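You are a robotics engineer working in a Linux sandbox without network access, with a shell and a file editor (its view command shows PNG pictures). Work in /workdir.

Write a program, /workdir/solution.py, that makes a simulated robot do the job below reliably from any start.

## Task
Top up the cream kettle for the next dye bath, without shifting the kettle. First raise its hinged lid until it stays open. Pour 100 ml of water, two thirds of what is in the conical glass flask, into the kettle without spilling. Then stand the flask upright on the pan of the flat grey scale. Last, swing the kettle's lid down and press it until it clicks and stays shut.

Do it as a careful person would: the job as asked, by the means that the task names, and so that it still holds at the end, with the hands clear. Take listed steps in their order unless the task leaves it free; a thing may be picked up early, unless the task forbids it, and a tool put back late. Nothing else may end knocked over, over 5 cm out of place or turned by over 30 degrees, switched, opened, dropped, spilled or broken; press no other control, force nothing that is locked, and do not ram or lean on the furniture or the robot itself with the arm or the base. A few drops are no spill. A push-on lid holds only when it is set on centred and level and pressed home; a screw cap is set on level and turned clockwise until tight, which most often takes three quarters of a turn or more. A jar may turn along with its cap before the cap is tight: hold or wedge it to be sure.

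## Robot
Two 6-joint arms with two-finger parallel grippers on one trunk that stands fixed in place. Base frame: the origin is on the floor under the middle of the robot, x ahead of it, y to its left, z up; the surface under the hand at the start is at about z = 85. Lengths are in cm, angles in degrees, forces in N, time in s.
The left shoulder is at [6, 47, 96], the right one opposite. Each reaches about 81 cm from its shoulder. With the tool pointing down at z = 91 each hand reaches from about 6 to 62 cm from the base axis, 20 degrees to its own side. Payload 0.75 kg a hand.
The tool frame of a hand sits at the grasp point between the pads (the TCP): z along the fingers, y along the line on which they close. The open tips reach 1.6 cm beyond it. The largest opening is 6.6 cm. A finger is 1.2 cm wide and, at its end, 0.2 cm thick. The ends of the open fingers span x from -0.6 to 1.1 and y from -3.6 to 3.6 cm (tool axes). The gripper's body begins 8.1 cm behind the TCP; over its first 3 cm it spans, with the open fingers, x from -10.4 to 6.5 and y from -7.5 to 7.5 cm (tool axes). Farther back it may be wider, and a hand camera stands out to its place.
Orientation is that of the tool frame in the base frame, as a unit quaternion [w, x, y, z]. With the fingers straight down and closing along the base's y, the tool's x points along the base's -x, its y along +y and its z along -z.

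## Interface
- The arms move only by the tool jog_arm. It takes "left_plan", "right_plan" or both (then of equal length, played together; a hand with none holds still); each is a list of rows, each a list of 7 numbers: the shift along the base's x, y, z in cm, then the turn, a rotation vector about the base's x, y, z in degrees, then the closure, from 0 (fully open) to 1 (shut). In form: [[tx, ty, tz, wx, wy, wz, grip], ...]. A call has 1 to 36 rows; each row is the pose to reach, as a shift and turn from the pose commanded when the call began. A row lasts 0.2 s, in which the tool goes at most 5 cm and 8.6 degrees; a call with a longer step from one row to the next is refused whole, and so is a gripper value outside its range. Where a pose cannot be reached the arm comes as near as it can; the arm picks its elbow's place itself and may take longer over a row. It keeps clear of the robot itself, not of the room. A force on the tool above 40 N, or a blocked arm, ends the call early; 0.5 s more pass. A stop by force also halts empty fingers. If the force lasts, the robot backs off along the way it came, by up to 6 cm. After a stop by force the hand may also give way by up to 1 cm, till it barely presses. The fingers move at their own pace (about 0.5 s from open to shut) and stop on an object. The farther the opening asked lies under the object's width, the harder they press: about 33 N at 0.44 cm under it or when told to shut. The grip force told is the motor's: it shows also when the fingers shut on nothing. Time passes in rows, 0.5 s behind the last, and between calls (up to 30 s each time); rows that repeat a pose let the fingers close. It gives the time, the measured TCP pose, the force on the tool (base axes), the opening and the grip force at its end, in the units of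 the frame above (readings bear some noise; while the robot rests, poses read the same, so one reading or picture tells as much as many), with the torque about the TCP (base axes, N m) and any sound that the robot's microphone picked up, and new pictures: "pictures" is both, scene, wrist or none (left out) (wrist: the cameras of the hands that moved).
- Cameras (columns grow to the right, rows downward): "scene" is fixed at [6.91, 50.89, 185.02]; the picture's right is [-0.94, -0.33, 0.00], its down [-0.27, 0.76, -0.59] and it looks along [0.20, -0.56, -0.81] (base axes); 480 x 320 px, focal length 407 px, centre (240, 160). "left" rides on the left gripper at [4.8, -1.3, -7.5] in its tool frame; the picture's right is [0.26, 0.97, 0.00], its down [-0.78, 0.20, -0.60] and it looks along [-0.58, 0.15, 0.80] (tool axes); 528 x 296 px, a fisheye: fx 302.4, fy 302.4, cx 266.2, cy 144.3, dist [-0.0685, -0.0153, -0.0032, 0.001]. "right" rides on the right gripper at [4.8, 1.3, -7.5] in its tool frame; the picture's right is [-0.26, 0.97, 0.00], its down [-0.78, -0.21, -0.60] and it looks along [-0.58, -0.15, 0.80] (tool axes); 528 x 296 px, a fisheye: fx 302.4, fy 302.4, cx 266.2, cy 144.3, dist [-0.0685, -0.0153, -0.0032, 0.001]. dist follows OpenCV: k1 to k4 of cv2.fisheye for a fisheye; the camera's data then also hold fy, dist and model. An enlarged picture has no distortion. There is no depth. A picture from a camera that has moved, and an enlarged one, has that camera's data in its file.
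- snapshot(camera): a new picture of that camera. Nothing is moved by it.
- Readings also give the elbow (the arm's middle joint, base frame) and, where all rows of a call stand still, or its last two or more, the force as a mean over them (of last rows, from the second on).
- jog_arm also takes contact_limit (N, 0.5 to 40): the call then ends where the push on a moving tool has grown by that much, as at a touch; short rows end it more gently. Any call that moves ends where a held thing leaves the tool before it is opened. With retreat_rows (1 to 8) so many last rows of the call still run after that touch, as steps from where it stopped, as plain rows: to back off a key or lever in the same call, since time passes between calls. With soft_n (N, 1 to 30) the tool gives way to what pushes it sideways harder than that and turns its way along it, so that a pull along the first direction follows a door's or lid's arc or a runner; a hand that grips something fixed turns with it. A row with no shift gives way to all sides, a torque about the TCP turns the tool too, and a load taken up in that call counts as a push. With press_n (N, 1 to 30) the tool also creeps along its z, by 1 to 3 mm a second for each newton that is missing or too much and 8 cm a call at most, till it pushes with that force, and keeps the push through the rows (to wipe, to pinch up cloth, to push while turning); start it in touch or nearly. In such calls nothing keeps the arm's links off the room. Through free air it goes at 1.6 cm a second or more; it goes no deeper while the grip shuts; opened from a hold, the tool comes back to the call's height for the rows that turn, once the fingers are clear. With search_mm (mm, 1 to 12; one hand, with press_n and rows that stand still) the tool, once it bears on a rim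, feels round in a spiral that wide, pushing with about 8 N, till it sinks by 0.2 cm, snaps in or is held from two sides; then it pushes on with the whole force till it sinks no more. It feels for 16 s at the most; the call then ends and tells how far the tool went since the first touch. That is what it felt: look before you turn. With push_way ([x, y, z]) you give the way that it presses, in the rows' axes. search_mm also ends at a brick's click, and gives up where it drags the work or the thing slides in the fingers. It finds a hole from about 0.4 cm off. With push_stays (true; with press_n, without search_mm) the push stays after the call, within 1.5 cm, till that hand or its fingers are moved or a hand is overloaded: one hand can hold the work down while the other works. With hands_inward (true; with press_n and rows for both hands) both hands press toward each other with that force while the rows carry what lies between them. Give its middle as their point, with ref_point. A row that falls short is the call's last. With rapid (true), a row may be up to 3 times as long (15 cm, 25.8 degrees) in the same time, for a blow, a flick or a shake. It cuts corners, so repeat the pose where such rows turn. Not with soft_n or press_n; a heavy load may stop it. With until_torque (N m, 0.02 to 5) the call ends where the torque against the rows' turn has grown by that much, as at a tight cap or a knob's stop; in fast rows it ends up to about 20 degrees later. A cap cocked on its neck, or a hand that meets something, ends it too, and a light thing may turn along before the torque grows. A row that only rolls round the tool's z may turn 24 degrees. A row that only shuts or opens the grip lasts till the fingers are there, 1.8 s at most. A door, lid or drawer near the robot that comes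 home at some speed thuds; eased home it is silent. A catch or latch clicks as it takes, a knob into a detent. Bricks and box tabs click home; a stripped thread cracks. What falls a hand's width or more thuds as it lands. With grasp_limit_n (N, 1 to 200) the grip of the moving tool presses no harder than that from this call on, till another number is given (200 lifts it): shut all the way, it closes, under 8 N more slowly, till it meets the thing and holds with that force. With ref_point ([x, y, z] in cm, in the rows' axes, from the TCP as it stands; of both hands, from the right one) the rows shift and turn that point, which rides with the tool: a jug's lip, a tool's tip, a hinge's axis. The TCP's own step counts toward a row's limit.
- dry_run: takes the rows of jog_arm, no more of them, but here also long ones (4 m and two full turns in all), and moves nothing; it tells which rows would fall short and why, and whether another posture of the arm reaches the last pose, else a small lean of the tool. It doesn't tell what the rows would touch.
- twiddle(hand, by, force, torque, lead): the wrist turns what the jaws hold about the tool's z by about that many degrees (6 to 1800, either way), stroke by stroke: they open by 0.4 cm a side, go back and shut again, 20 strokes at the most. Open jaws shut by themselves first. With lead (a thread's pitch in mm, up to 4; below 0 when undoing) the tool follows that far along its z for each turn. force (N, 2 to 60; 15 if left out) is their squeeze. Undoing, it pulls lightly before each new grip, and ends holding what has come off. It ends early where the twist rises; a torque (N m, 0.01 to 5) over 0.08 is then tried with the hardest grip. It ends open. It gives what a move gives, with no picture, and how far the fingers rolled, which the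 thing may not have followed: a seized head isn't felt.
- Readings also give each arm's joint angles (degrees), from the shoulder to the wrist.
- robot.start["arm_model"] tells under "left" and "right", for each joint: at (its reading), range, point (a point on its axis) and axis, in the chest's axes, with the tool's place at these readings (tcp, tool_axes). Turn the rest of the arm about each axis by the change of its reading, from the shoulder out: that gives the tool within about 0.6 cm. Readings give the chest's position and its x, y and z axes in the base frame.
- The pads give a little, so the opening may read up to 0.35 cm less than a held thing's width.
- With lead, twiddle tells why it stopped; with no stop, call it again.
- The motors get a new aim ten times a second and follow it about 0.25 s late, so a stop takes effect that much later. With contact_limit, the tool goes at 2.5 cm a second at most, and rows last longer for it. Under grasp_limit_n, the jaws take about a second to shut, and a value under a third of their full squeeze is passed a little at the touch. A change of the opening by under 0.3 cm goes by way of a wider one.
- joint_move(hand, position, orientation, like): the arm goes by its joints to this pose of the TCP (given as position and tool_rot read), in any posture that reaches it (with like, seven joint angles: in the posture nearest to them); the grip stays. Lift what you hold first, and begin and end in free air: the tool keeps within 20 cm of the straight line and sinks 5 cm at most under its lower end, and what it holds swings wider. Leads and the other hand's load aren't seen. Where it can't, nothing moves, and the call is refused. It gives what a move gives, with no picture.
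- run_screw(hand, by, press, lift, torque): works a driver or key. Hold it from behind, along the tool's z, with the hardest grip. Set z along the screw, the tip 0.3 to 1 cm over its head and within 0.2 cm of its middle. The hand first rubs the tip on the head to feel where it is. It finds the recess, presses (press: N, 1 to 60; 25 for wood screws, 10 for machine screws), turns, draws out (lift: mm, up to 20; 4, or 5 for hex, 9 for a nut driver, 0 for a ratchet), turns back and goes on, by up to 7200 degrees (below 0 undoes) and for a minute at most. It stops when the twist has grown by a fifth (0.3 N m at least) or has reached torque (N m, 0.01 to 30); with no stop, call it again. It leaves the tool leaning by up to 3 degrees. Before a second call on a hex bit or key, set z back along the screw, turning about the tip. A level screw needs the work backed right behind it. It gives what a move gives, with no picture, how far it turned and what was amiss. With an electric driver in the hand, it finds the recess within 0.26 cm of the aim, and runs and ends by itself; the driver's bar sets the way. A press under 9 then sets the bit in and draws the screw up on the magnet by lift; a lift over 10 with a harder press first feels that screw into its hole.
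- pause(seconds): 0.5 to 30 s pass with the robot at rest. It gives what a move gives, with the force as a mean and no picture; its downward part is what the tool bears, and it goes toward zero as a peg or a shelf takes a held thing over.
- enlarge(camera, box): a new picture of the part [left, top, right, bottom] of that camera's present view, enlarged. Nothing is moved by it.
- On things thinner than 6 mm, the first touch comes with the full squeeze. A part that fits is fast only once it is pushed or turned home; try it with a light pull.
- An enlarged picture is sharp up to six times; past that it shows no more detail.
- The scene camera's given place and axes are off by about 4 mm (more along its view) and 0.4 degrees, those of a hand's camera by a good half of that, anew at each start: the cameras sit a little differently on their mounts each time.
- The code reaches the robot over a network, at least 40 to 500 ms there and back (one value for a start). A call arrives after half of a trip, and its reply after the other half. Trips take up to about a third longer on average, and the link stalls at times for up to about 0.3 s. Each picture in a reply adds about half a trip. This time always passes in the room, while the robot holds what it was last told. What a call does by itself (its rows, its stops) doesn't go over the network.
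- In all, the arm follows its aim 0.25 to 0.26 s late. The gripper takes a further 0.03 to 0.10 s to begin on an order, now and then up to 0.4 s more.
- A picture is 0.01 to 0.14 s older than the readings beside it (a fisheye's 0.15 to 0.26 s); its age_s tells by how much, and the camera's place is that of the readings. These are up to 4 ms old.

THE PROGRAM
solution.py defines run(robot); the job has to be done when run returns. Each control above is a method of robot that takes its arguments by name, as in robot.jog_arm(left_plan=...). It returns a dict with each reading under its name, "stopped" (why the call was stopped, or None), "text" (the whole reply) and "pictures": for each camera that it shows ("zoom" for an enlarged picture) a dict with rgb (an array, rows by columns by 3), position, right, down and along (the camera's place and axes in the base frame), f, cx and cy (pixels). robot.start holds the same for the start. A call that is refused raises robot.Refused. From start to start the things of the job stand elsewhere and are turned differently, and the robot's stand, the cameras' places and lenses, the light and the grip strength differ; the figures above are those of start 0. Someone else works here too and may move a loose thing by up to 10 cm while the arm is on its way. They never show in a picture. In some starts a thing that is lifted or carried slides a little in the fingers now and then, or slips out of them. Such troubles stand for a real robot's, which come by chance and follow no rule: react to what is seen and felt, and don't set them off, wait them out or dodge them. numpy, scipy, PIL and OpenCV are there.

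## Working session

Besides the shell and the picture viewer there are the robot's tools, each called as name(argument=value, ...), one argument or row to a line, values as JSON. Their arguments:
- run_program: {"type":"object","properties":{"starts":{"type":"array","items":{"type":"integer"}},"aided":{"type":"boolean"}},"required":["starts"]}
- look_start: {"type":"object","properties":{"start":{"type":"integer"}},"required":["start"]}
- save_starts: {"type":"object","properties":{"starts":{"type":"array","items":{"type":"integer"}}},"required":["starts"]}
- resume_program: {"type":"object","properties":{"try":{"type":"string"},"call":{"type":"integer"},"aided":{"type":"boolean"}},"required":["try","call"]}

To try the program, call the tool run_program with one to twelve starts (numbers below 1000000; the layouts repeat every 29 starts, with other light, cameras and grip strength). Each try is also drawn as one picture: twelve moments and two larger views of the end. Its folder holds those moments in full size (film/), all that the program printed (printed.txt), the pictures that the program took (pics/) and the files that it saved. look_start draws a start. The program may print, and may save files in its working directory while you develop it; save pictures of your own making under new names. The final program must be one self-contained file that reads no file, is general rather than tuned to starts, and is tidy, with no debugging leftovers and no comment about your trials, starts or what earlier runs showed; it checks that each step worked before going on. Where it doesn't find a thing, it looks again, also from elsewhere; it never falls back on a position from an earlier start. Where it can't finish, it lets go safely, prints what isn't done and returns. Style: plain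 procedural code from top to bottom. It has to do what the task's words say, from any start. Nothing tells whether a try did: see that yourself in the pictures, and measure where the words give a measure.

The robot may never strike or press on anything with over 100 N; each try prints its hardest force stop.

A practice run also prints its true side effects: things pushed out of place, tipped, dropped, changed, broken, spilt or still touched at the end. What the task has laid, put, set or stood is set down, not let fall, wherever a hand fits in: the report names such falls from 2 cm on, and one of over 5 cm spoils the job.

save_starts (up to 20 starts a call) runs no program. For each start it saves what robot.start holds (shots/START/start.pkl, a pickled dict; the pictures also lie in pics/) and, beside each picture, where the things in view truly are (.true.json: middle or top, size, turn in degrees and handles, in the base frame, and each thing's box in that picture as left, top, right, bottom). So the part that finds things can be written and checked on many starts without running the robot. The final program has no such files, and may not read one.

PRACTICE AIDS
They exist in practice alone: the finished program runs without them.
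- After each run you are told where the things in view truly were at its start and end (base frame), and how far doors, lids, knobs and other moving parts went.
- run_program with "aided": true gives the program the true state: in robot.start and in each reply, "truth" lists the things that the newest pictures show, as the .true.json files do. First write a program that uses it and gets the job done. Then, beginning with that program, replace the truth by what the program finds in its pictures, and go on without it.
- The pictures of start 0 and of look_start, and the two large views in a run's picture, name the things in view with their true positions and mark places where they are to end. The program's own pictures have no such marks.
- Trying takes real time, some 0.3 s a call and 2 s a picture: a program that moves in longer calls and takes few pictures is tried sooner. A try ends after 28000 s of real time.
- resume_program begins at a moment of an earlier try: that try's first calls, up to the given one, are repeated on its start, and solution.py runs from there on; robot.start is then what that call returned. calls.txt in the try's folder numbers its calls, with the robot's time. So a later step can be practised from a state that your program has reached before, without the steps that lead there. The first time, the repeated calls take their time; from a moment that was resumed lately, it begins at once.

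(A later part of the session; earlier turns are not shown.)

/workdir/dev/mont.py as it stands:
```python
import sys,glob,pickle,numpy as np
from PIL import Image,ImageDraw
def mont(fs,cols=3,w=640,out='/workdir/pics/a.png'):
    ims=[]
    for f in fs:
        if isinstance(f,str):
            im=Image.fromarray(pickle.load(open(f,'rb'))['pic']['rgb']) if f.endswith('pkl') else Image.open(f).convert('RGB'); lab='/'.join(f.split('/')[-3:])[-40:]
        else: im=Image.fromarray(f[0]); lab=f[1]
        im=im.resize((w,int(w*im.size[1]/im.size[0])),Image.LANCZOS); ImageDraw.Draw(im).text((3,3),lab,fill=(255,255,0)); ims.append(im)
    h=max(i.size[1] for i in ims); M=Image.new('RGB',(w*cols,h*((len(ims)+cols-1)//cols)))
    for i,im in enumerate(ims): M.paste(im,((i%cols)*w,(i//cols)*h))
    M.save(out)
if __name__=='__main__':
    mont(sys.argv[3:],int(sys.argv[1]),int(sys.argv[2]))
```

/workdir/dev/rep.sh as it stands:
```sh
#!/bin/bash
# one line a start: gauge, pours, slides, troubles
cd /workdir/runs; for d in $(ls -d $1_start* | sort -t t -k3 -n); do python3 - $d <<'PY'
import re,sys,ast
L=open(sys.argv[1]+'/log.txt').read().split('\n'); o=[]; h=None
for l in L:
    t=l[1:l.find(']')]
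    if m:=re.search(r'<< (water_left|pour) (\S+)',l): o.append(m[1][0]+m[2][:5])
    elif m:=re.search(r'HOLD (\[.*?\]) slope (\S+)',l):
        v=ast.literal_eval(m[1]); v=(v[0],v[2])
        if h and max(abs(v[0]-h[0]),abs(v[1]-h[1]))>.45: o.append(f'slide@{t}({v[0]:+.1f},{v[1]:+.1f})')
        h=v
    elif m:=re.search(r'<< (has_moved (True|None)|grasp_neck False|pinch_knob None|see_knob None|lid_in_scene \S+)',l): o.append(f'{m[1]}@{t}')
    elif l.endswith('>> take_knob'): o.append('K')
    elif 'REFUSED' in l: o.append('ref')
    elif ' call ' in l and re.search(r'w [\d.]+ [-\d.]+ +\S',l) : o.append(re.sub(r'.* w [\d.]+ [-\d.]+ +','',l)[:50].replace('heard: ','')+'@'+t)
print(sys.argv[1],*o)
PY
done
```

run_program(
  starts=[14,15,18,20,21,22,23,24,25,26,27,28],
  aided=true,
)

```text
start 14: the program ran to its end; ended at 258 s after 194 calls; force stops 0; side effects: none; picture: runs/027_start14/film.png
truly, at the start (base frame, cm): kettle lid middle [44.1, 16.3, 104.9], turned to -0.0 degrees (shut 0.0, open 82.0); conical flask middle [40.1, -41.1, 92.2], turned -109.0 degrees; kettle middle [43.1, 18.9, 94.8], turned 112.0 degrees; yarn scale pan top [45.8, -15.0, 86.8], turned -90.0 degrees; wad of wool waste middle [29.5, -50.5, 85.7], turned 10.0 degrees; wad of wool waste middle [35.0, -53.5, 85.7], turned -40.0 degrees; wad of wool waste middle [41.0, -51.5, 85.7], turned -90.0 degrees; empty paper tube middle [50.0, -64.0, 86.4], turned 90.0 degrees; yarn scale tare button middle [35.4, -20.5, 86.9], slid to -0.0 (shut 0.0, open 0.2); lint roller middle [60.2, -34.9, 87.6], turned 0.0 degrees; kettle switch middle [51.1, 24.8, 87.2], turned to -0.0 degrees (shut 0.0, open 14.0); threaded madder yarn cop middle [70.0, -59.0, 101.8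], turned -90.0 degrees; rust yarn cop middle [53.5, 72.5, 87.6], turned 83.0 degrees
truly, at the end (base frame, cm): kettle lid middle [44.1, 16.3, 104.9], turned to -0.0 degrees (shut 0.0, open 82.0); conical flask middle [45.8, -15.0, 94.0], turned -63.0 degrees; kettle middle [43.1, 18.9, 94.8], turned 112.0 degrees; yarn scale pan top [45.8, -15.0, 86.8], turned -90.0 degrees; wad of wool waste middle [35.0, -53.5, 85.7], turned -40.0 degrees; wad of wool waste middle [41.0, -51.5, 85.7], turned -90.0 degrees; wad of wool waste middle [29.5, -50.5, 85.7], turned 10.0 degrees; threaded madder yarn cop middle [70.0, -59.0, 101.8], turned -90.0 degrees; empty paper tube middle [50.0, -64.0, 86.4], turned 90.0 degrees; lint roller middle [60.2, -34.9, 87.6], turned 0.0 degrees
truly, parts that move: kettle lid turns from 0 (shut) to 82 (open) degrees: -0 at the start, -0 to 82 on the way, -0 at the end; yarn scale tare button slides from 0 (shut) to 2 (open) mm: -0 at the start, -0 to -0 on the way, -0 at the end; kettle switch turns from 0 (shut) to 14 (open) degrees: -0 at the start, -0 to -0 on the way, 0 at the end; lint roller drum turns from 0 (shut) to 360 (open) degrees: -0 at the start, -0 to -0 on the way, -0 at the end; left bench drawer slides from 0 (shut) to 330 (open) mm: 0 at the start, 0 to 0 on the way, 0 at the end; reel crank turns from 0 (shut) to 360 (open) degrees: 0 at the start, 0 to 0 on the way, 0 at the end; stapler arm turns from 0 (shut) to 9 (open) degrees: -0 at the start, -0 to -0 on the way, -0 at the end
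Done: about 100 ml poured, the flask on the scale, the lid shut.

start 15: the program ran to its end; ended at 165 s after 126 calls; force stops 1, the hardest at 40 N; side effects: none; picture: runs/027_start15/film.png
truly, at the start (base frame, cm): kettle lid middle [42.4, 11.0, 104.9], turned to -0.0 degrees (shut 0.0, open 82.0); conical flask middle [38.0, -37.8, 92.2], turned 177.0 degrees; kettle middle [40.9, 13.3, 94.8], turned 123.0 degrees; yarn scale pan top [50.8, -15.0, 86.8], turned -90.0 degrees; wad of wool waste middle [34.5, -50.5, 85.7], turned 10.0 degrees; wad of wool waste middle [40.0, -53.5, 85.7], turned -40.0 degrees; wad of wool waste middle [46.0, -51.5, 85.7], turned -90.0 degrees; yarn scale tare button middle [40.4, -20.5, 86.9], slid to -0.0 (shut 0.0, open 0.2); empty paper tube middle [55.0, -64.0, 86.4], turned 90.0 degrees; kettle switch middle [47.6, 20.6, 87.2], turned to -0.0 degrees (shut 0.0, open 14.0); lint roller middle [65.2, -34.9, 87.6], turned 0.0 degrees
truly, at the end (base frame, cm): kettle lid middle [39.6, 15.1, 110.6], turned to 82.0 degrees (shut 0.0, open 82.0); conical flask middle [37.9, -37.5, 92.2], turned 180.0 degrees; kettle middle [40.9, 13.3, 94.8], turned 123.0 degrees; yarn scale pan top [50.8, -15.0, 86.8], turned -90.0 degrees; wad of wool waste middle [34.5, -50.5, 85.7], turned 10.0 degrees; wad of wool waste middle [40.0, -53.5, 85.7], turned -40.0 degrees; wad of wool waste middle [46.0, -51.5, 85.7], turned -90.0 degrees
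truly, parts that move: kettle lid turns from 0 (shut) to 82 (open) degrees: -0 at the start, -0 to 82 on the way, 82 at the end; yarn scale tare button slides from 0 (shut) to 2 (open) mm: -0 at the start, -0 to -0 on the way, -0 at the end; kettle switch turns from 0 (shut) to 14 (open) degrees: -0 at the start, -0 to -0 on the way, 0 at the end; lint roller drum turns from 0 (shut) to 360 (open) degrees: -0 at the start, -0 to -0 on the way, -0 at the end; stapler arm turns from 0 (shut) to 9 (open) degrees: -0 at the start, -0 to -0 on the way, -0 at the end
Stopped: the arm with the flask was stopped. Not done: pouring 100 ml, standing the flask on the scale, shutting the lid.

start 18: the program ran to its end; ended at 235 s after 180 calls; force stops 0; side effects: none; picture: runs/027_start18/film.png
truly, at the start (base frame, cm): kettle lid middle [44.2, 8.4, 104.9], turned to -0.0 degrees (shut 0.0, open 82.0); conical flask middle [36.7, -35.0, 92.2], turned -85.0 degrees; kettle middle [46.9, 9.3, 94.8], turned 20.0 degrees; yarn scale pan top [50.8, -15.0, 86.8], turned -90.0 degrees; wad of wool waste middle [34.5, -50.5, 85.7], turned 10.0 degrees; wad of wool waste middle [40.0, -53.5, 85.7], turned -40.0 degrees; wad of wool waste middle [46.0, -51.5, 85.7], turned -90.0 degrees; yarn scale tare button middle [40.4, -20.5, 86.9], slid to -0.0 (shut 0.0, open 0.2); empty paper tube middle [55.0, -64.0, 86.4], turned 90.0 degrees; lint roller middle [65.2, -34.9, 87.6], turned 0.0 degrees
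truly, at the end (base frame, cm): kettle lid middle [44.2, 8.4, 104.9], turned to -0.0 degrees (shut 0.0, open 82.0); conical flask middle [51.0, -15.1, 94.0], turned -75.0 degrees; kettle middle [46.8, 9.3, 94.8], turned 20.0 degrees; yarn scale pan top [50.8, -15.0, 86.8], turned -90.0 degrees; wad of wool waste middle [34.5, -50.5, 85.7], turned 10.0 degrees; wad of wool waste middle [40.0, -53.5, 85.7], turned -40.0 degrees; wad of wool waste middle [46.0, -51.5, 85.7], turned -90.0 degrees
truly, parts that move: kettle lid turns from 0 (shut) to 82 (open) degrees: -0 at the start, -0 to 82 on the way, -0 at the end; yarn scale tare button slides from 0 (shut) to 2 (open) mm: -0 at the start, -0 to -0 on the way, -0 at the end; kettle switch turns from 0 (shut) to 14 (open) degrees: -0 at the start, -0 to -0 on the way, 0 at the end; left bench drawer slides from 0 (shut) to 330 (open) mm: 0 at the start, 0 to 0 on the way, 0 at the end; lint roller drum turns from 0 (shut) to 360 (open) degrees: -0 at the start, -0 to -0 on the way, -0 at the end; stapler arm turns from 0 (shut) to 9 (open) degrees: -0 at the start, -0 to -0 on the way, -0 at the end
Done: about 100 ml poured, the flask on the scale, the lid shut.

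start 20: the program ran to its end; ended at 200 s after 170 calls; force stops 0; side effects: none; picture: runs/027_start20/film.png
truly, at the start (base frame, cm): kettle lid middle [37.8, 11.2, 104.9], turned to -0.0 degrees (shut 0.0, open 82.0); conical flask middle [41.5, -42.1, 92.2], turned -70.0 degrees; kettle middle [36.2, 8.9, 94.8], turned -124.0 degrees; yarn scale pan top [45.8, -15.0, 86.8], turned -90.0 degrees; wad of wool waste middle [29.5, -50.5, 85.7], turned 10.0 degrees; wad of wool waste middle [35.0, -53.5, 85.7], turned -40.0 degrees; wad of wool waste middle [41.0, -51.5, 85.7], turned -90.0 degrees; empty paper tube middle [50.0, -64.0, 86.4], turned 90.0 degrees; yarn scale tare button middle [35.4, -20.5, 86.9], slid to -0.0 (shut 0.0, open 0.2); lint roller middle [60.2, -34.9, 87.6], turned 0.0 degrees; rust yarn cop middle [53.5, 72.5, 87.6], turned 83.0 degrees; threaded madder yarn cop middle [70.0, -59.0, 101.8], turned -90.0 degrees
truly, at the end (base frame, cm): kettle lid middle [37.7, 11.1, 104.9], turned to -0.0 degrees (shut 0.0, open 82.0); conical flask middle [45.9, -14.8, 94.0], turned -26.0 degrees; kettle middle [36.1, 8.9, 94.8], turned -124.0 degrees; yarn scale pan top [45.8, -15.0, 86.8], turned -90.0 degrees; wad of wool waste middle [35.0, -53.5, 85.7], turned -40.0 degrees; wad of wool waste middle [41.0, -51.5, 85.7], turned -90.0 degrees; wad of wool waste middle [29.5, -50.5, 85.7], turned 10.0 degrees; lint roller middle [60.2, -34.9, 87.6], turned 0.0 degrees; threaded madder yarn cop middle [70.0, -59.0, 101.8], turned -90.0 degrees; empty paper tube middle [50.0, -64.0, 86.4], turned 90.0 degrees; yarn scale tare button middle [35.4, -20.5, 86.9], slid to -0.0 (shut 0.0, open 0.2)
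truly, parts that move: kettle lid turns from 0 (shut) to 82 (open) degrees: -0 at the start, -0 to 82 on the way, -0 at the end; yarn scale tare button slides from 0 (shut) to 2 (open) mm: -0 at the start, -0 to -0 on the way, -0 at the end; kettle switch turns from 0 (shut) to 14 (open) degrees: -0 at the start, -0 to -0 on the way, 0 at the end; lint roller drum turns from 0 (shut) to 360 (open) degrees: -0 at the start, -0 to -0 on the way, -0 at the end; stapler arm turns from 0 (shut) to 9 (open) degrees: -0 at the start, -0 to -0 on the way, -0 at the end
Done: about 96 ml poured, the flask on the scale, the lid shut.

start 21: the program ran to its end; ended at 260 s after 188 calls; force stops 0; side effects: none; picture: runs/027_start21/film.png
truly, at the start (base frame, cm): kettle lid middle [38.4, 14.6, 104.9], turned to -0.0 degrees (shut 0.0, open 82.0); conical flask middle [32.7, -30.5, 92.2], turned 31.0 degrees; kettle middle [35.9, 13.3, 94.8], turned -151.0 degrees; yarn scale pan top [45.8, -15.0, 86.8], turned -90.0 degrees; wad of wool waste middle [29.5, -50.5, 85.7], turned 10.0 degrees; wad of wool waste middle [35.0, -53.5, 85.7], turned -40.0 degrees; wad of wool waste middle [41.0, -51.5, 85.7], turned -90.0 degrees; kettle switch middle [29.2, 20.6, 87.2], turned to -0.0 degrees (shut 0.0, open 14.0); empty paper tube middle [50.0, -64.0, 86.4], turned 90.0 degrees; lint roller middle [60.2, -34.9, 87.6], turned 0.0 degrees; threaded madder yarn cop middle [70.0, -59.0, 101.8], turned -90.0 degrees; rust yarn cop middle [53.5, 72.5, 87.6], turned 83.0 degrees
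truly, at the end (base frame, cm): kettle lid middle [38.4, 14.7, 104.9], turned to -0.0 degrees (shut 0.0, open 82.0); conical flask middle [45.7, -14.6, 94.0], turned 74.0 degrees; kettle middle [35.9, 13.4, 94.8], turned -150.0 degrees; yarn scale pan top [45.8, -15.0, 86.8], turned -90.0 degrees; wad of wool waste middle [35.0, -53.5, 85.7], turned -40.0 degrees; wad of wool waste middle [29.5, -50.5, 85.7], turned 10.0 degrees; wad of wool waste middle [41.0, -51.5, 85.7], turned -90.0 degrees; threaded madder yarn cop middle [70.0, -59.0, 101.8], turned -90.0 degrees; lint roller middle [60.2, -34.9, 87.6], turned 0.0 degrees; empty paper tube middle [50.0, -64.0, 86.4], turned 90.0 degrees
truly, parts that move: kettle lid turns from 0 (shut) to 82 (open) degrees: -0 at the start, -0 to 82 on the way, -0 at the end; kettle switch turns from 0 (shut) to 14 (open) degrees: -0 at the start, -0 to -0 on the way, 0 at the end; yarn scale tare button slides from 0 (shut) to 2 (open) mm: -0 at the start, -0 to -0 on the way, -0 at the end; lint roller drum turns from 0 (shut) to 360 (open) degrees: -0 at the start, -0 to -0 on the way, -0 at the end; stapler arm turns from 0 (shut) to 9 (open) degrees: -0 at the start, -0 to -0 on the way, -0 at the end
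Done: about 107 ml poured, the flask on the scale, the lid shut.

start 22: the program ran to its end; ended at 241 s after 186 calls; force stops 0; side effects: none; picture: runs/027_start22/film.png
truly, at the start (base frame, cm): kettle lid middle [32.8, 11.3, 104.9], turned to -0.0 degrees (shut 0.0, open 82.0); conical flask middle [27.5, -37.5, 92.2], turned -54.0 degrees; kettle middle [32.0, 14.0, 94.8], turned 107.0 degrees; yarn scale pan top [45.8, -20.0, 86.8], turned -90.0 degrees; wad of wool waste middle [29.5, -55.5, 85.7], turned 10.0 degrees; wad of wool waste middle [35.0, -58.5, 85.7], turned -40.0 degrees; wad of wool waste middle [41.0, -56.5, 85.7], turned -90.0 degrees; yarn scale tare button middle [35.4, -25.5, 86.9], slid to -0.0 (shut 0.0, open 0.2); lint roller middle [60.2, -39.9, 87.6], turned 0.0 degrees; empty paper tube middle [50.0, -69.0, 86.4], turned 90.0 degrees; kettle switch middle [40.6, 19.1, 87.2], turned to -0.0 degrees (shut 0.0, open 14.0); rust yarn cop middle [53.5, 67.5, 87.6], turned 83.0 degrees; yarn scale middle [44.0, -20.0, 85.9], turned -90.0 degrees
truly, at the end (base frame, cm): kettle lid middle [32.7, 11.3, 104.9], turned to -0.0 degrees (shut 0.0, open 82.0); conical flask middle [46.3, -20.0, 94.0], turned -2.0 degrees; kettle middle [32.0, 14.0, 94.8], turned 107.0 degrees; yarn scale pan top [45.8, -20.0, 86.8], turned -90.0 degrees; wad of wool waste middle [29.5, -55.5, 85.7], turned 10.0 degrees; wad of wool waste middle [35.0, -58.5, 85.7], turned -40.0 degrees; wad of wool waste middle [41.0, -56.5, 85.7], turned -90.0 degrees; lint roller middle [60.2, -39.9, 87.6], turned 0.0 degrees; yarn scale tare button middle [35.4, -25.5, 86.9], slid to -0.0 (shut 0.0, open 0.2)
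truly, parts that move: kettle lid turns from 0 (shut) to 82 (open) degrees: -0 at the start, -0 to 82 on the way, -0 at the end; yarn scale tare button slides from 0 (shut) to 2 (open) mm: -0 at the start, -0 to -0 on the way, -0 at the end; kettle switch turns from 0 (shut) to 14 (open) degrees: -0 at the start, -0 to -0 on the way, 0 at the end; lint roller drum turns from 0 (shut) to 360 (open) degrees: -0 at the start, -0 to -0 on the way, -0 at the end; left bench drawer slides from 0 (shut) to 330 (open) mm: 0 at the start, 0 to 0 on the way, 0 at the end; stapler arm turns from 0 (shut) to 9 (open) degrees: -0 at the start, -0 to -0 on the way, -0 at the end
Done: about 100 ml poured, the flask on the scale, the lid shut.

start 23: the program ran to its end; ended at 262 s after 234 calls; force stops 0; side effects: none; picture: runs/027_start23/film.png
truly, at the start (base frame, cm): kettle lid middle [38.0, 2.7, 104.9], turned to -0.0 degrees (shut 0.0, open 82.0); conical flask middle [25.7, -45.8, 92.2], turned -77.0 degrees; kettle middle [40.8, 3.0, 94.8], turned 8.0 degrees; yarn scale pan top [45.8, -20.0, 86.8], turned -90.0 degrees; wad of wool waste middle [29.5, -55.5, 85.7], turned 10.0 degrees; wad of wool waste middle [35.0, -58.5, 85.7], turned -40.0 degrees; wad of wool waste middle [41.0, -56.5, 85.7], turned -90.0 degrees; yarn scale tare button middle [35.4, -25.5, 86.9], slid to -0.0 (shut 0.0, open 0.2); lint roller middle [60.2, -39.9, 87.6], turned 0.0 degrees; empty paper tube middle [50.0, -69.0, 86.4], turned 90.0 degrees; rust yarn cop middle [53.5, 67.5, 87.6], turned 83.0 degrees; yarn scale middle [44.0, -20.0, 85.9], turned -90.0 degrees
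truly, at the end (base frame, cm): kettle lid middle [38.0, 2.7, 104.9], turned to -0.0 degrees (shut 0.0, open 82.0); conical flask middle [46.1, -19.7, 94.0], turned -102.0 degrees; kettle middle [40.8, 3.0, 94.8], turned 7.0 degrees; yarn scale pan top [45.8, -20.0, 86.8], turned -90.0 degrees; wad of wool waste middle [29.5, -55.5, 85.7], turned 10.0 degrees; wad of wool waste middle [41.0, -56.5, 85.7], turned -90.0 degrees; wad of wool waste middle [35.0, -58.5, 85.7], turned -40.0 degrees; lint roller middle [60.2, -39.9, 87.6], turned 0.0 degrees; yarn scale tare button middle [35.4, -25.5, 86.9], slid to -0.0 (shut 0.0, open 0.2)
truly, parts that move: kettle lid turns from 0 (shut) to 82 (open) degrees: -0 at the start, -0 to 82 on the way, -0 at the end; yarn scale tare button slides from 0 (shut) to 2 (open) mm: -0 at the start, -0 to -0 on the way, -0 at the end; kettle switch turns from 0 (shut) to 14 (open) degrees: -0 at the start, -0 to -0 on the way, 0 at the end; lint roller drum turns from 0 (shut) to 360 (open) degrees: -0 at the start, -0 to -0 on the way, -0 at the end; stapler arm turns from 0 (shut) to 9 (open) degrees: -0 at the start, -0 to -0 on the way, -0 at the end
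Done: about 107 ml poured, the flask on the scale, the lid shut.

start 24: the program ran to its end; ended at 243 s after 198 calls; force stops 0; side effects: none; picture: runs/027_start24/film.png
truly, at the start (base frame, cm): kettle lid middle [32.9, 11.8, 104.9], turned to -0.0 degrees (shut 0.0, open 82.0); conical flask middle [36.8, -35.8, 92.2], turned 149.0 degrees; kettle middle [33.0, 14.6, 94.8], turned 88.0 degrees; yarn scale pan top [45.8, -10.0, 86.8], turned -90.0 degrees; wad of wool waste middle [29.5, -45.5, 85.7], turned 10.0 degrees; wad of wool waste middle [35.0, -48.5, 85.7], turned -40.0 degrees; wad of wool waste middle [41.0, -46.5, 85.7], turned -90.0 degrees; empty paper tube middle [50.0, -59.0, 86.4], turned 90.0 degrees; lint roller middle [60.2, -29.9, 87.6], turned 0.0 degrees; threaded madder yarn cop middle [70.0, -54.0, 101.8], turned -90.0 degrees; yarn scale tare button middle [35.4, -15.5, 86.9], slid to -0.0 (shut 0.0, open 0.2); kettle switch middle [42.7, 16.8, 87.2], turned to -0.0 degrees (shut 0.0, open 14.0)
truly, at the end (base frame, cm): kettle lid middle [32.9, 11.8, 104.9], turned to -0.0 degrees (shut 0.0, open 82.0); conical flask middle [47.1, -9.7, 94.0], turned -163.0 degrees; kettle middle [33.0, 14.6, 94.8], turned 88.0 degrees; yarn scale pan top [45.8, -10.0, 86.8], turned -90.0 degrees; wad of wool waste middle [35.0, -48.5, 85.7], turned -40.0 degrees; wad of wool waste middle [41.0, -46.5, 85.7], turned -90.0 degrees; wad of wool waste middle [29.5, -45.5, 85.7], turned 10.0 degrees; threaded madder yarn cop middle [70.0, -54.0, 101.8], turned -90.0 degrees; empty paper tube middle [50.0, -59.0, 86.4], turned 90.0 degrees
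truly, parts that move: kettle lid turns from 0 (shut) to 82 (open) degrees: -0 at the start, -0 to 82 on the way, -0 at the end; yarn scale tare button slides from 0 (shut) to 2 (open) mm: -0 at the start, -0 to -0 on the way, -0 at the end; kettle switch turns from 0 (shut) to 14 (open) degrees: -0 at the start, -0 to -0 on the way, 0 at the end; left bench drawer slides from 0 (shut) to 330 (open) mm: 0 at the start, 0 to 0 on the way, 0 at the end; lint roller drum turns from 0 (shut) to 360 (open) degrees: -0 at the start, -0 to -0 on the way, -0 at the end; stapler arm turns from 0 (shut) to 9 (open) degrees: -0 at the start, -0 to -0 on the way, -0 at the end
Done: about 99 ml poured, the flask on the scale, the lid shut.

start 25: the program ran to its end; ended at 245 s after 162 calls; force stops 0; side effects: none; picture: runs/027_start25/film.png
truly, at the start (base frame, cm): kettle lid middle [36.8, 13.7, 104.9], turned to -0.0 degrees (shut 0.0, open 82.0); conical flask middle [38.3, -30.5, 92.2], turned -25.0 degrees; kettle middle [39.6, 13.5, 94.8], turned -3.0 degrees; yarn scale pan top [50.8, -15.0, 86.8], turned -90.0 degrees; wad of wool waste middle [34.5, -50.5, 85.7], turned 10.0 degrees; wad of wool waste middle [40.0, -53.5, 85.7], turned -40.0 degrees; wad of wool waste middle [46.0, -51.5, 85.7], turned -90.0 degrees; yarn scale tare button middle [40.4, -20.5, 86.9], slid to -0.0 (shut 0.0, open 0.2); empty paper tube middle [55.0, -64.0, 86.4], turned 90.0 degrees; lint roller middle [65.2, -34.9, 87.6], turned 0.0 degrees
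truly, at the end (base frame, cm): kettle lid middle [36.9, 13.7, 104.9], turned to -0.0 degrees (shut 0.0, open 82.0); conical flask middle [51.0, -14.8, 94.0], turned -14.0 degrees; kettle middle [39.7, 13.5, 94.8], turned -3.0 degrees; yarn scale pan top [50.8, -15.0, 86.8], turned -90.0 degrees; wad of wool waste middle [34.5, -50.5, 85.7], turned 10.0 degrees; wad of wool waste middle [40.0, -53.5, 85.7], turned -40.0 degrees; wad of wool waste middle [46.0, -51.5, 85.7], turned -90.0 degrees
truly, parts that move: kettle lid turns from 0 (shut) to 82 (open) degrees: -0 at the start, -0 to 82 on the way, -0 at the end; yarn scale tare button slides from 0 (shut) to 2 (open) mm: -0 at the start, -0 to -0 on the way, -0 at the end; kettle switch turns from 0 (shut) to 14 (open) degrees: -0 at the start, -0 to -0 on the way, 0 at the end; lint roller drum turns from 0 (shut) to 360 (open) degrees: -0 at the start, -0 to -0 on the way, -0 at the end; stapler arm turns from 0 (shut) to 9 (open) degrees: -0 at the start, -0 to -0 on the way, -0 at the end
Done: about 97 ml poured, the flask on the scale, the lid shut.

start 26: the program ran to its end; ended at 247 s after 163 calls; force stops 0; side effects: none; picture: runs/027_start26/film.png
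truly, at the start (base frame, cm): kettle lid middle [32.1, 6.1, 104.9], turned to -0.0 degrees (shut 0.0, open 82.0); conical flask middle [30.4, -40.6, 92.2], turned -147.0 degrees; kettle middle [33.0, 8.8, 94.8], turned 71.0 degrees; yarn scale pan top [45.8, -15.0, 86.8], turned -90.0 degrees; wad of wool waste middle [29.5, -50.5, 85.7], turned 10.0 degrees; wad of wool waste middle [35.0, -53.5, 85.7], turned -40.0 degrees; wad of wool waste middle [41.0, -51.5, 85.7], turned -90.0 degrees; empty paper tube middle [50.0, -64.0, 86.4], turned 90.0 degrees; yarn scale tare button middle [35.4, -20.5, 86.9], slid to -0.0 (shut 0.0, open 0.2); lint roller middle [60.2, -34.9, 87.6], turned 0.0 degrees; threaded madder yarn cop middle [70.0, -59.0, 101.8], turned -90.0 degrees; rust yarn cop middle [53.5, 72.5, 87.6], turned 83.0 degrees
truly, at the end (base frame, cm): kettle lid middle [31.9, 6.1, 104.9], turned to -0.0 degrees (shut 0.0, open 82.0); conical flask middle [45.7, -14.5, 94.0], turned -100.0 degrees; kettle middle [32.9, 8.7, 94.8], turned 71.0 degrees; yarn scale pan top [45.8, -15.0, 86.8], turned -90.0 degrees; wad of wool waste middle [35.0, -53.5, 85.7], turned -40.0 degrees; wad of wool waste middle [41.0, -51.5, 85.7], turned -90.0 degrees; wad of wool waste middle [29.5, -50.5, 85.7], turned 10.0 degrees; threaded madder yarn cop middle [70.0, -59.0, 101.8], turned -90.0 degrees; lint roller middle [60.2, -34.9, 87.6], turned 0.0 degrees; empty paper tube middle [50.0, -64.0, 86.4], turned 90.0 degrees
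truly, parts that move: kettle lid turns from 0 (shut) to 82 (open) degrees: -0 at the start, -0 to 82 on the way, -0 at the end; yarn scale tare button slides from 0 (shut) to 2 (open) mm: -0 at the start, -0 to -0 on the way, -0 at the end; kettle switch turns from 0 (shut) to 14 (open) degrees: -0 at the start, -0 to -0 on the way, 0 at the end; lint roller drum turns from 0 (shut) to 360 (open) degrees: -0 at the start, -0 to -0 on the way, -0 at the end; stapler arm turns from 0 (shut) to 9 (open) degrees: -0 at the start, -0 to -0 on the way, -0 at the end
Done: about 100 ml poured, the flask on the scale, the lid shut.

start 27: the program ran to its end; ended at 206 s after 171 calls; force stops 0; side effects: none; picture: runs/027_start27/film.png
truly, at the start (base frame, cm): kettle lid middle [38.6, 12.6, 104.9], turned to -0.0 degrees (shut 0.0, open 82.0); conical flask middle [36.2, -27.1, 92.2], turned -28.0 degrees; kettle middle [41.0, 13.9, 94.8], turned 29.0 degrees; yarn scale pan top [50.8, -10.0, 86.8], turned -90.0 degrees; wad of wool waste middle [34.5, -45.5, 85.7], turned 10.0 degrees; wad of wool waste middle [40.0, -48.5, 85.7], turned -40.0 degrees; wad of wool waste middle [46.0, -46.5, 85.7], turned -90.0 degrees; empty paper tube middle [55.0, -59.0, 86.4], turned 90.0 degrees; lint roller middle [65.2, -29.9, 87.6], turned 0.0 degrees
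truly, at the end (base frame, cm): kettle lid middle [38.6, 12.6, 104.9], turned to -0.0 degrees (shut 0.0, open 82.0); conical flask middle [51.1, -9.3, 94.0], turned -19.0 degrees; kettle middle [41.1, 13.9, 94.8], turned 30.0 degrees; yarn scale pan top [50.8, -10.0, 86.8], turned -90.0 degrees; wad of wool waste middle [34.5, -45.5, 85.7], turned 10.0 degrees; wad of wool waste middle [40.0, -48.5, 85.7], turned -40.0 degrees; wad of wool waste middle [46.0, -46.5, 85.7], turned -90.0 degrees; empty paper tube middle [55.0, -59.0, 86.4], turned 90.0 degrees
truly, parts that move: kettle lid turns from 0 (shut) to 82 (open) degrees: -0 at the start, -0 to 82 on the way, -0 at the end; yarn scale tare button slides from 0 (shut) to 2 (open) mm: -0 at the start, -0 to -0 on the way, -0 at the end; kettle switch turns from 0 (shut) to 14 (open) degrees: -0 at the start, -0 to -0 on the way, 0 at the end; lint roller drum turns from 0 (shut) to 360 (open) degrees: -0 at the start, -0 to -0 on the way, -0 at the end; stapler arm turns from 0 (shut) to 9 (open) degrees: -0 at the start, -0 to -0 on the way, -0 at the end; reel crank turns from 0 (shut) to 360 (open) degrees: 0 at the start, 0 to 0 on the way, 0 at the end
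Done: about 99 ml poured, the flask on the scale, the lid shut.

start 28: the program ran to its end; ended at 324 s after 235 calls; force stops 0; side effects: none; picture: runs/027_start28/film.png
truly, at the start (base frame, cm): kettle lid middle [34.1, 10.7, 104.9], turned to -0.0 degrees (shut 0.0, open 82.0); conical flask middle [37.6, -39.9, 92.2], turned 170.0 degrees; kettle middle [36.7, 11.7, 94.8], turned 22.0 degrees; yarn scale pan top [45.8, -15.0, 86.8], turned -90.0 degrees; wad of wool waste middle [29.5, -50.5, 85.7], turned 10.0 degrees; wad of wool waste middle [35.0, -53.5, 85.7], turned -40.0 degrees; wad of wool waste middle [41.0, -51.5, 85.7], turned -90.0 degrees; empty paper tube middle [50.0, -64.0, 86.4], turned 90.0 degrees; yarn scale tare button middle [35.4, -20.5, 86.9], slid to -0.0 (shut 0.0, open 0.2); lint roller middle [60.2, -34.9, 87.6], turned 0.0 degrees; threaded madder yarn cop middle [70.0, -59.0, 101.8], turned -90.0 degrees; rust yarn cop middle [53.5, 72.5, 87.6], turned 83.0 degrees
truly, at the end (base frame, cm): kettle lid middle [34.1, 10.7, 104.9], turned to -0.0 degrees (shut 0.0, open 82.0); conical flask middle [45.8, -14.8, 94.0], turned -154.0 degrees; kettle middle [36.7, 11.7, 94.8], turned 22.0 degrees; yarn scale pan top [45.8, -15.0, 86.8], turned -90.0 degrees; wad of wool waste middle [35.0, -53.5, 85.7], turned -40.0 degrees; wad of wool waste middle [29.5, -50.5, 85.7], turned 10.0 degrees; wad of wool waste middle [41.0, -51.5, 85.7], turned -90.0 degrees; threaded madder yarn cop middle [70.0, -59.0, 101.8], turned -90.0 degrees; lint roller middle [60.2, -34.9, 87.6], turned 0.0 degrees; empty paper tube middle [50.0, -64.0, 86.4], turned 90.0 degrees
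truly, parts that move: kettle lid turns from 0 (shut) to 82 (open) degrees: -0 at the start, -0 to 82 on the way, -0 at the end; yarn scale tare button slides from 0 (shut) to 2 (open) mm: -0 at the start, -0 to -0 on the way, -0 at the end; kettle switch turns from 0 (shut) to 14 (open) degrees: -0 at the start, -0 to -0 on the way, 0 at the end; lint roller drum turns from 0 (shut) to 360 (open) degrees: -0 at the start, -0 to -0 on the way, -0 at the end; stapler arm turns from 0 (shut) to 9 (open) degrees: -0 at the start, -0 to -0 on the way, -0 at the end
Done: about 106 ml poured, the flask on the scale, the lid shut.
```

```bash
cd /workdir && dev/rep.sh 027 && wc -l src/*.py && python3 dev/mont.py 3 480 runs/027_start*/display.png
```

```text
027_start14 K p92.24 w59.02 p93.7 w49.7 K click@247.3
027_start15 K stopped in row 3 (right hand): the force on the to@139.4 stops so far: 1, the hardest at 40 N@140.4 stops so far: 1, the hardest at 40 N@147.8 stops so far: 1, the hardest at 40 N@149.9 stops so far: 1, the hardest at 40 N@150.9 stops so far: 1, the hardest at 40 N@151.9 stops so far: 1, the hardest at 40 N@152.9 stops so far: 1, the hardest at 40 N@154.9 stops so far: 1, the hardest at 40 N@156.5 stops so far: 1, the hardest at 40 N@158.1 stops so far: 1, the hardest at 40 N@159.8 stops so far: 1, the hardest at 40 N@161.5 stops so far: 1, the hardest at 40 N@163.2 stops so far: 1, the hardest at 40 N@164.6
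027_start18 K has_moved None@9.5 p92.33 w49.77 K ref click@226.1
027_start20 K ref see_knob None@44.6 see_knob None@46.8 p92.57 w54.4 K click@191.1
027_start21 K ref p92.0 slide@146.2(-0.5,+0.7) w70.76 p94.73 w42.93 K ref click@250.9
027_start22 K ref p92.54 w57.05 slide@157.1(-0.4,-0.6) p93.38 slide@176.9(-0.7,+0.2) w49.6 K click@231.0
027_start23 K see_knob None@36.8 pinch_knob None@36.8 p92.23 w57.74 p93.75 slide@195.7(-0.3,-0.7) w43.16 slide@208.0(-0.8,+0.1) K ref click@254.6
027_start24 K ref stopped in row 3 (right hand): the held thing left@93.9 grasp_neck False@93.9 has_moved True@96.9 p92.1 w56.95 slide@150.7(-0.4,+0.1) p92.79 slide@182.0(-0.6,+0.6) w51.37 slide@197.6(-1.0,+0.0) slide@200.1(-1.2,+0.8) K click@232.4
027_start25 K ref p92.59 w53.12 slide@185.1(-0.6,+0.8) K ref click@235.1
027_start26 K ref p92.28 w50.15 K click@233.8
027_start27 K ref slide@109.6(-0.4,-1.2) slide@114.0(-0.8,-0.5) p92.41 slide@133.3(-1.1,-1.1) w50.77 slide@150.1(-1.1,-0.3) slide@152.8(-1.8,-0.5) K ref click@197.2
027_start28 K ref p92.45 w62.29 p94.24 w97.37 p100.7 w74.82 p104.2 w43.92 K ref click@316.0
  284 src/p1.py
  211 src/p2.py
  340 src/p3.py
  172 src/p4.py
  126 src/p5.py
  260 src/p6.py
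   53 src/p7.py
 1446 total
```

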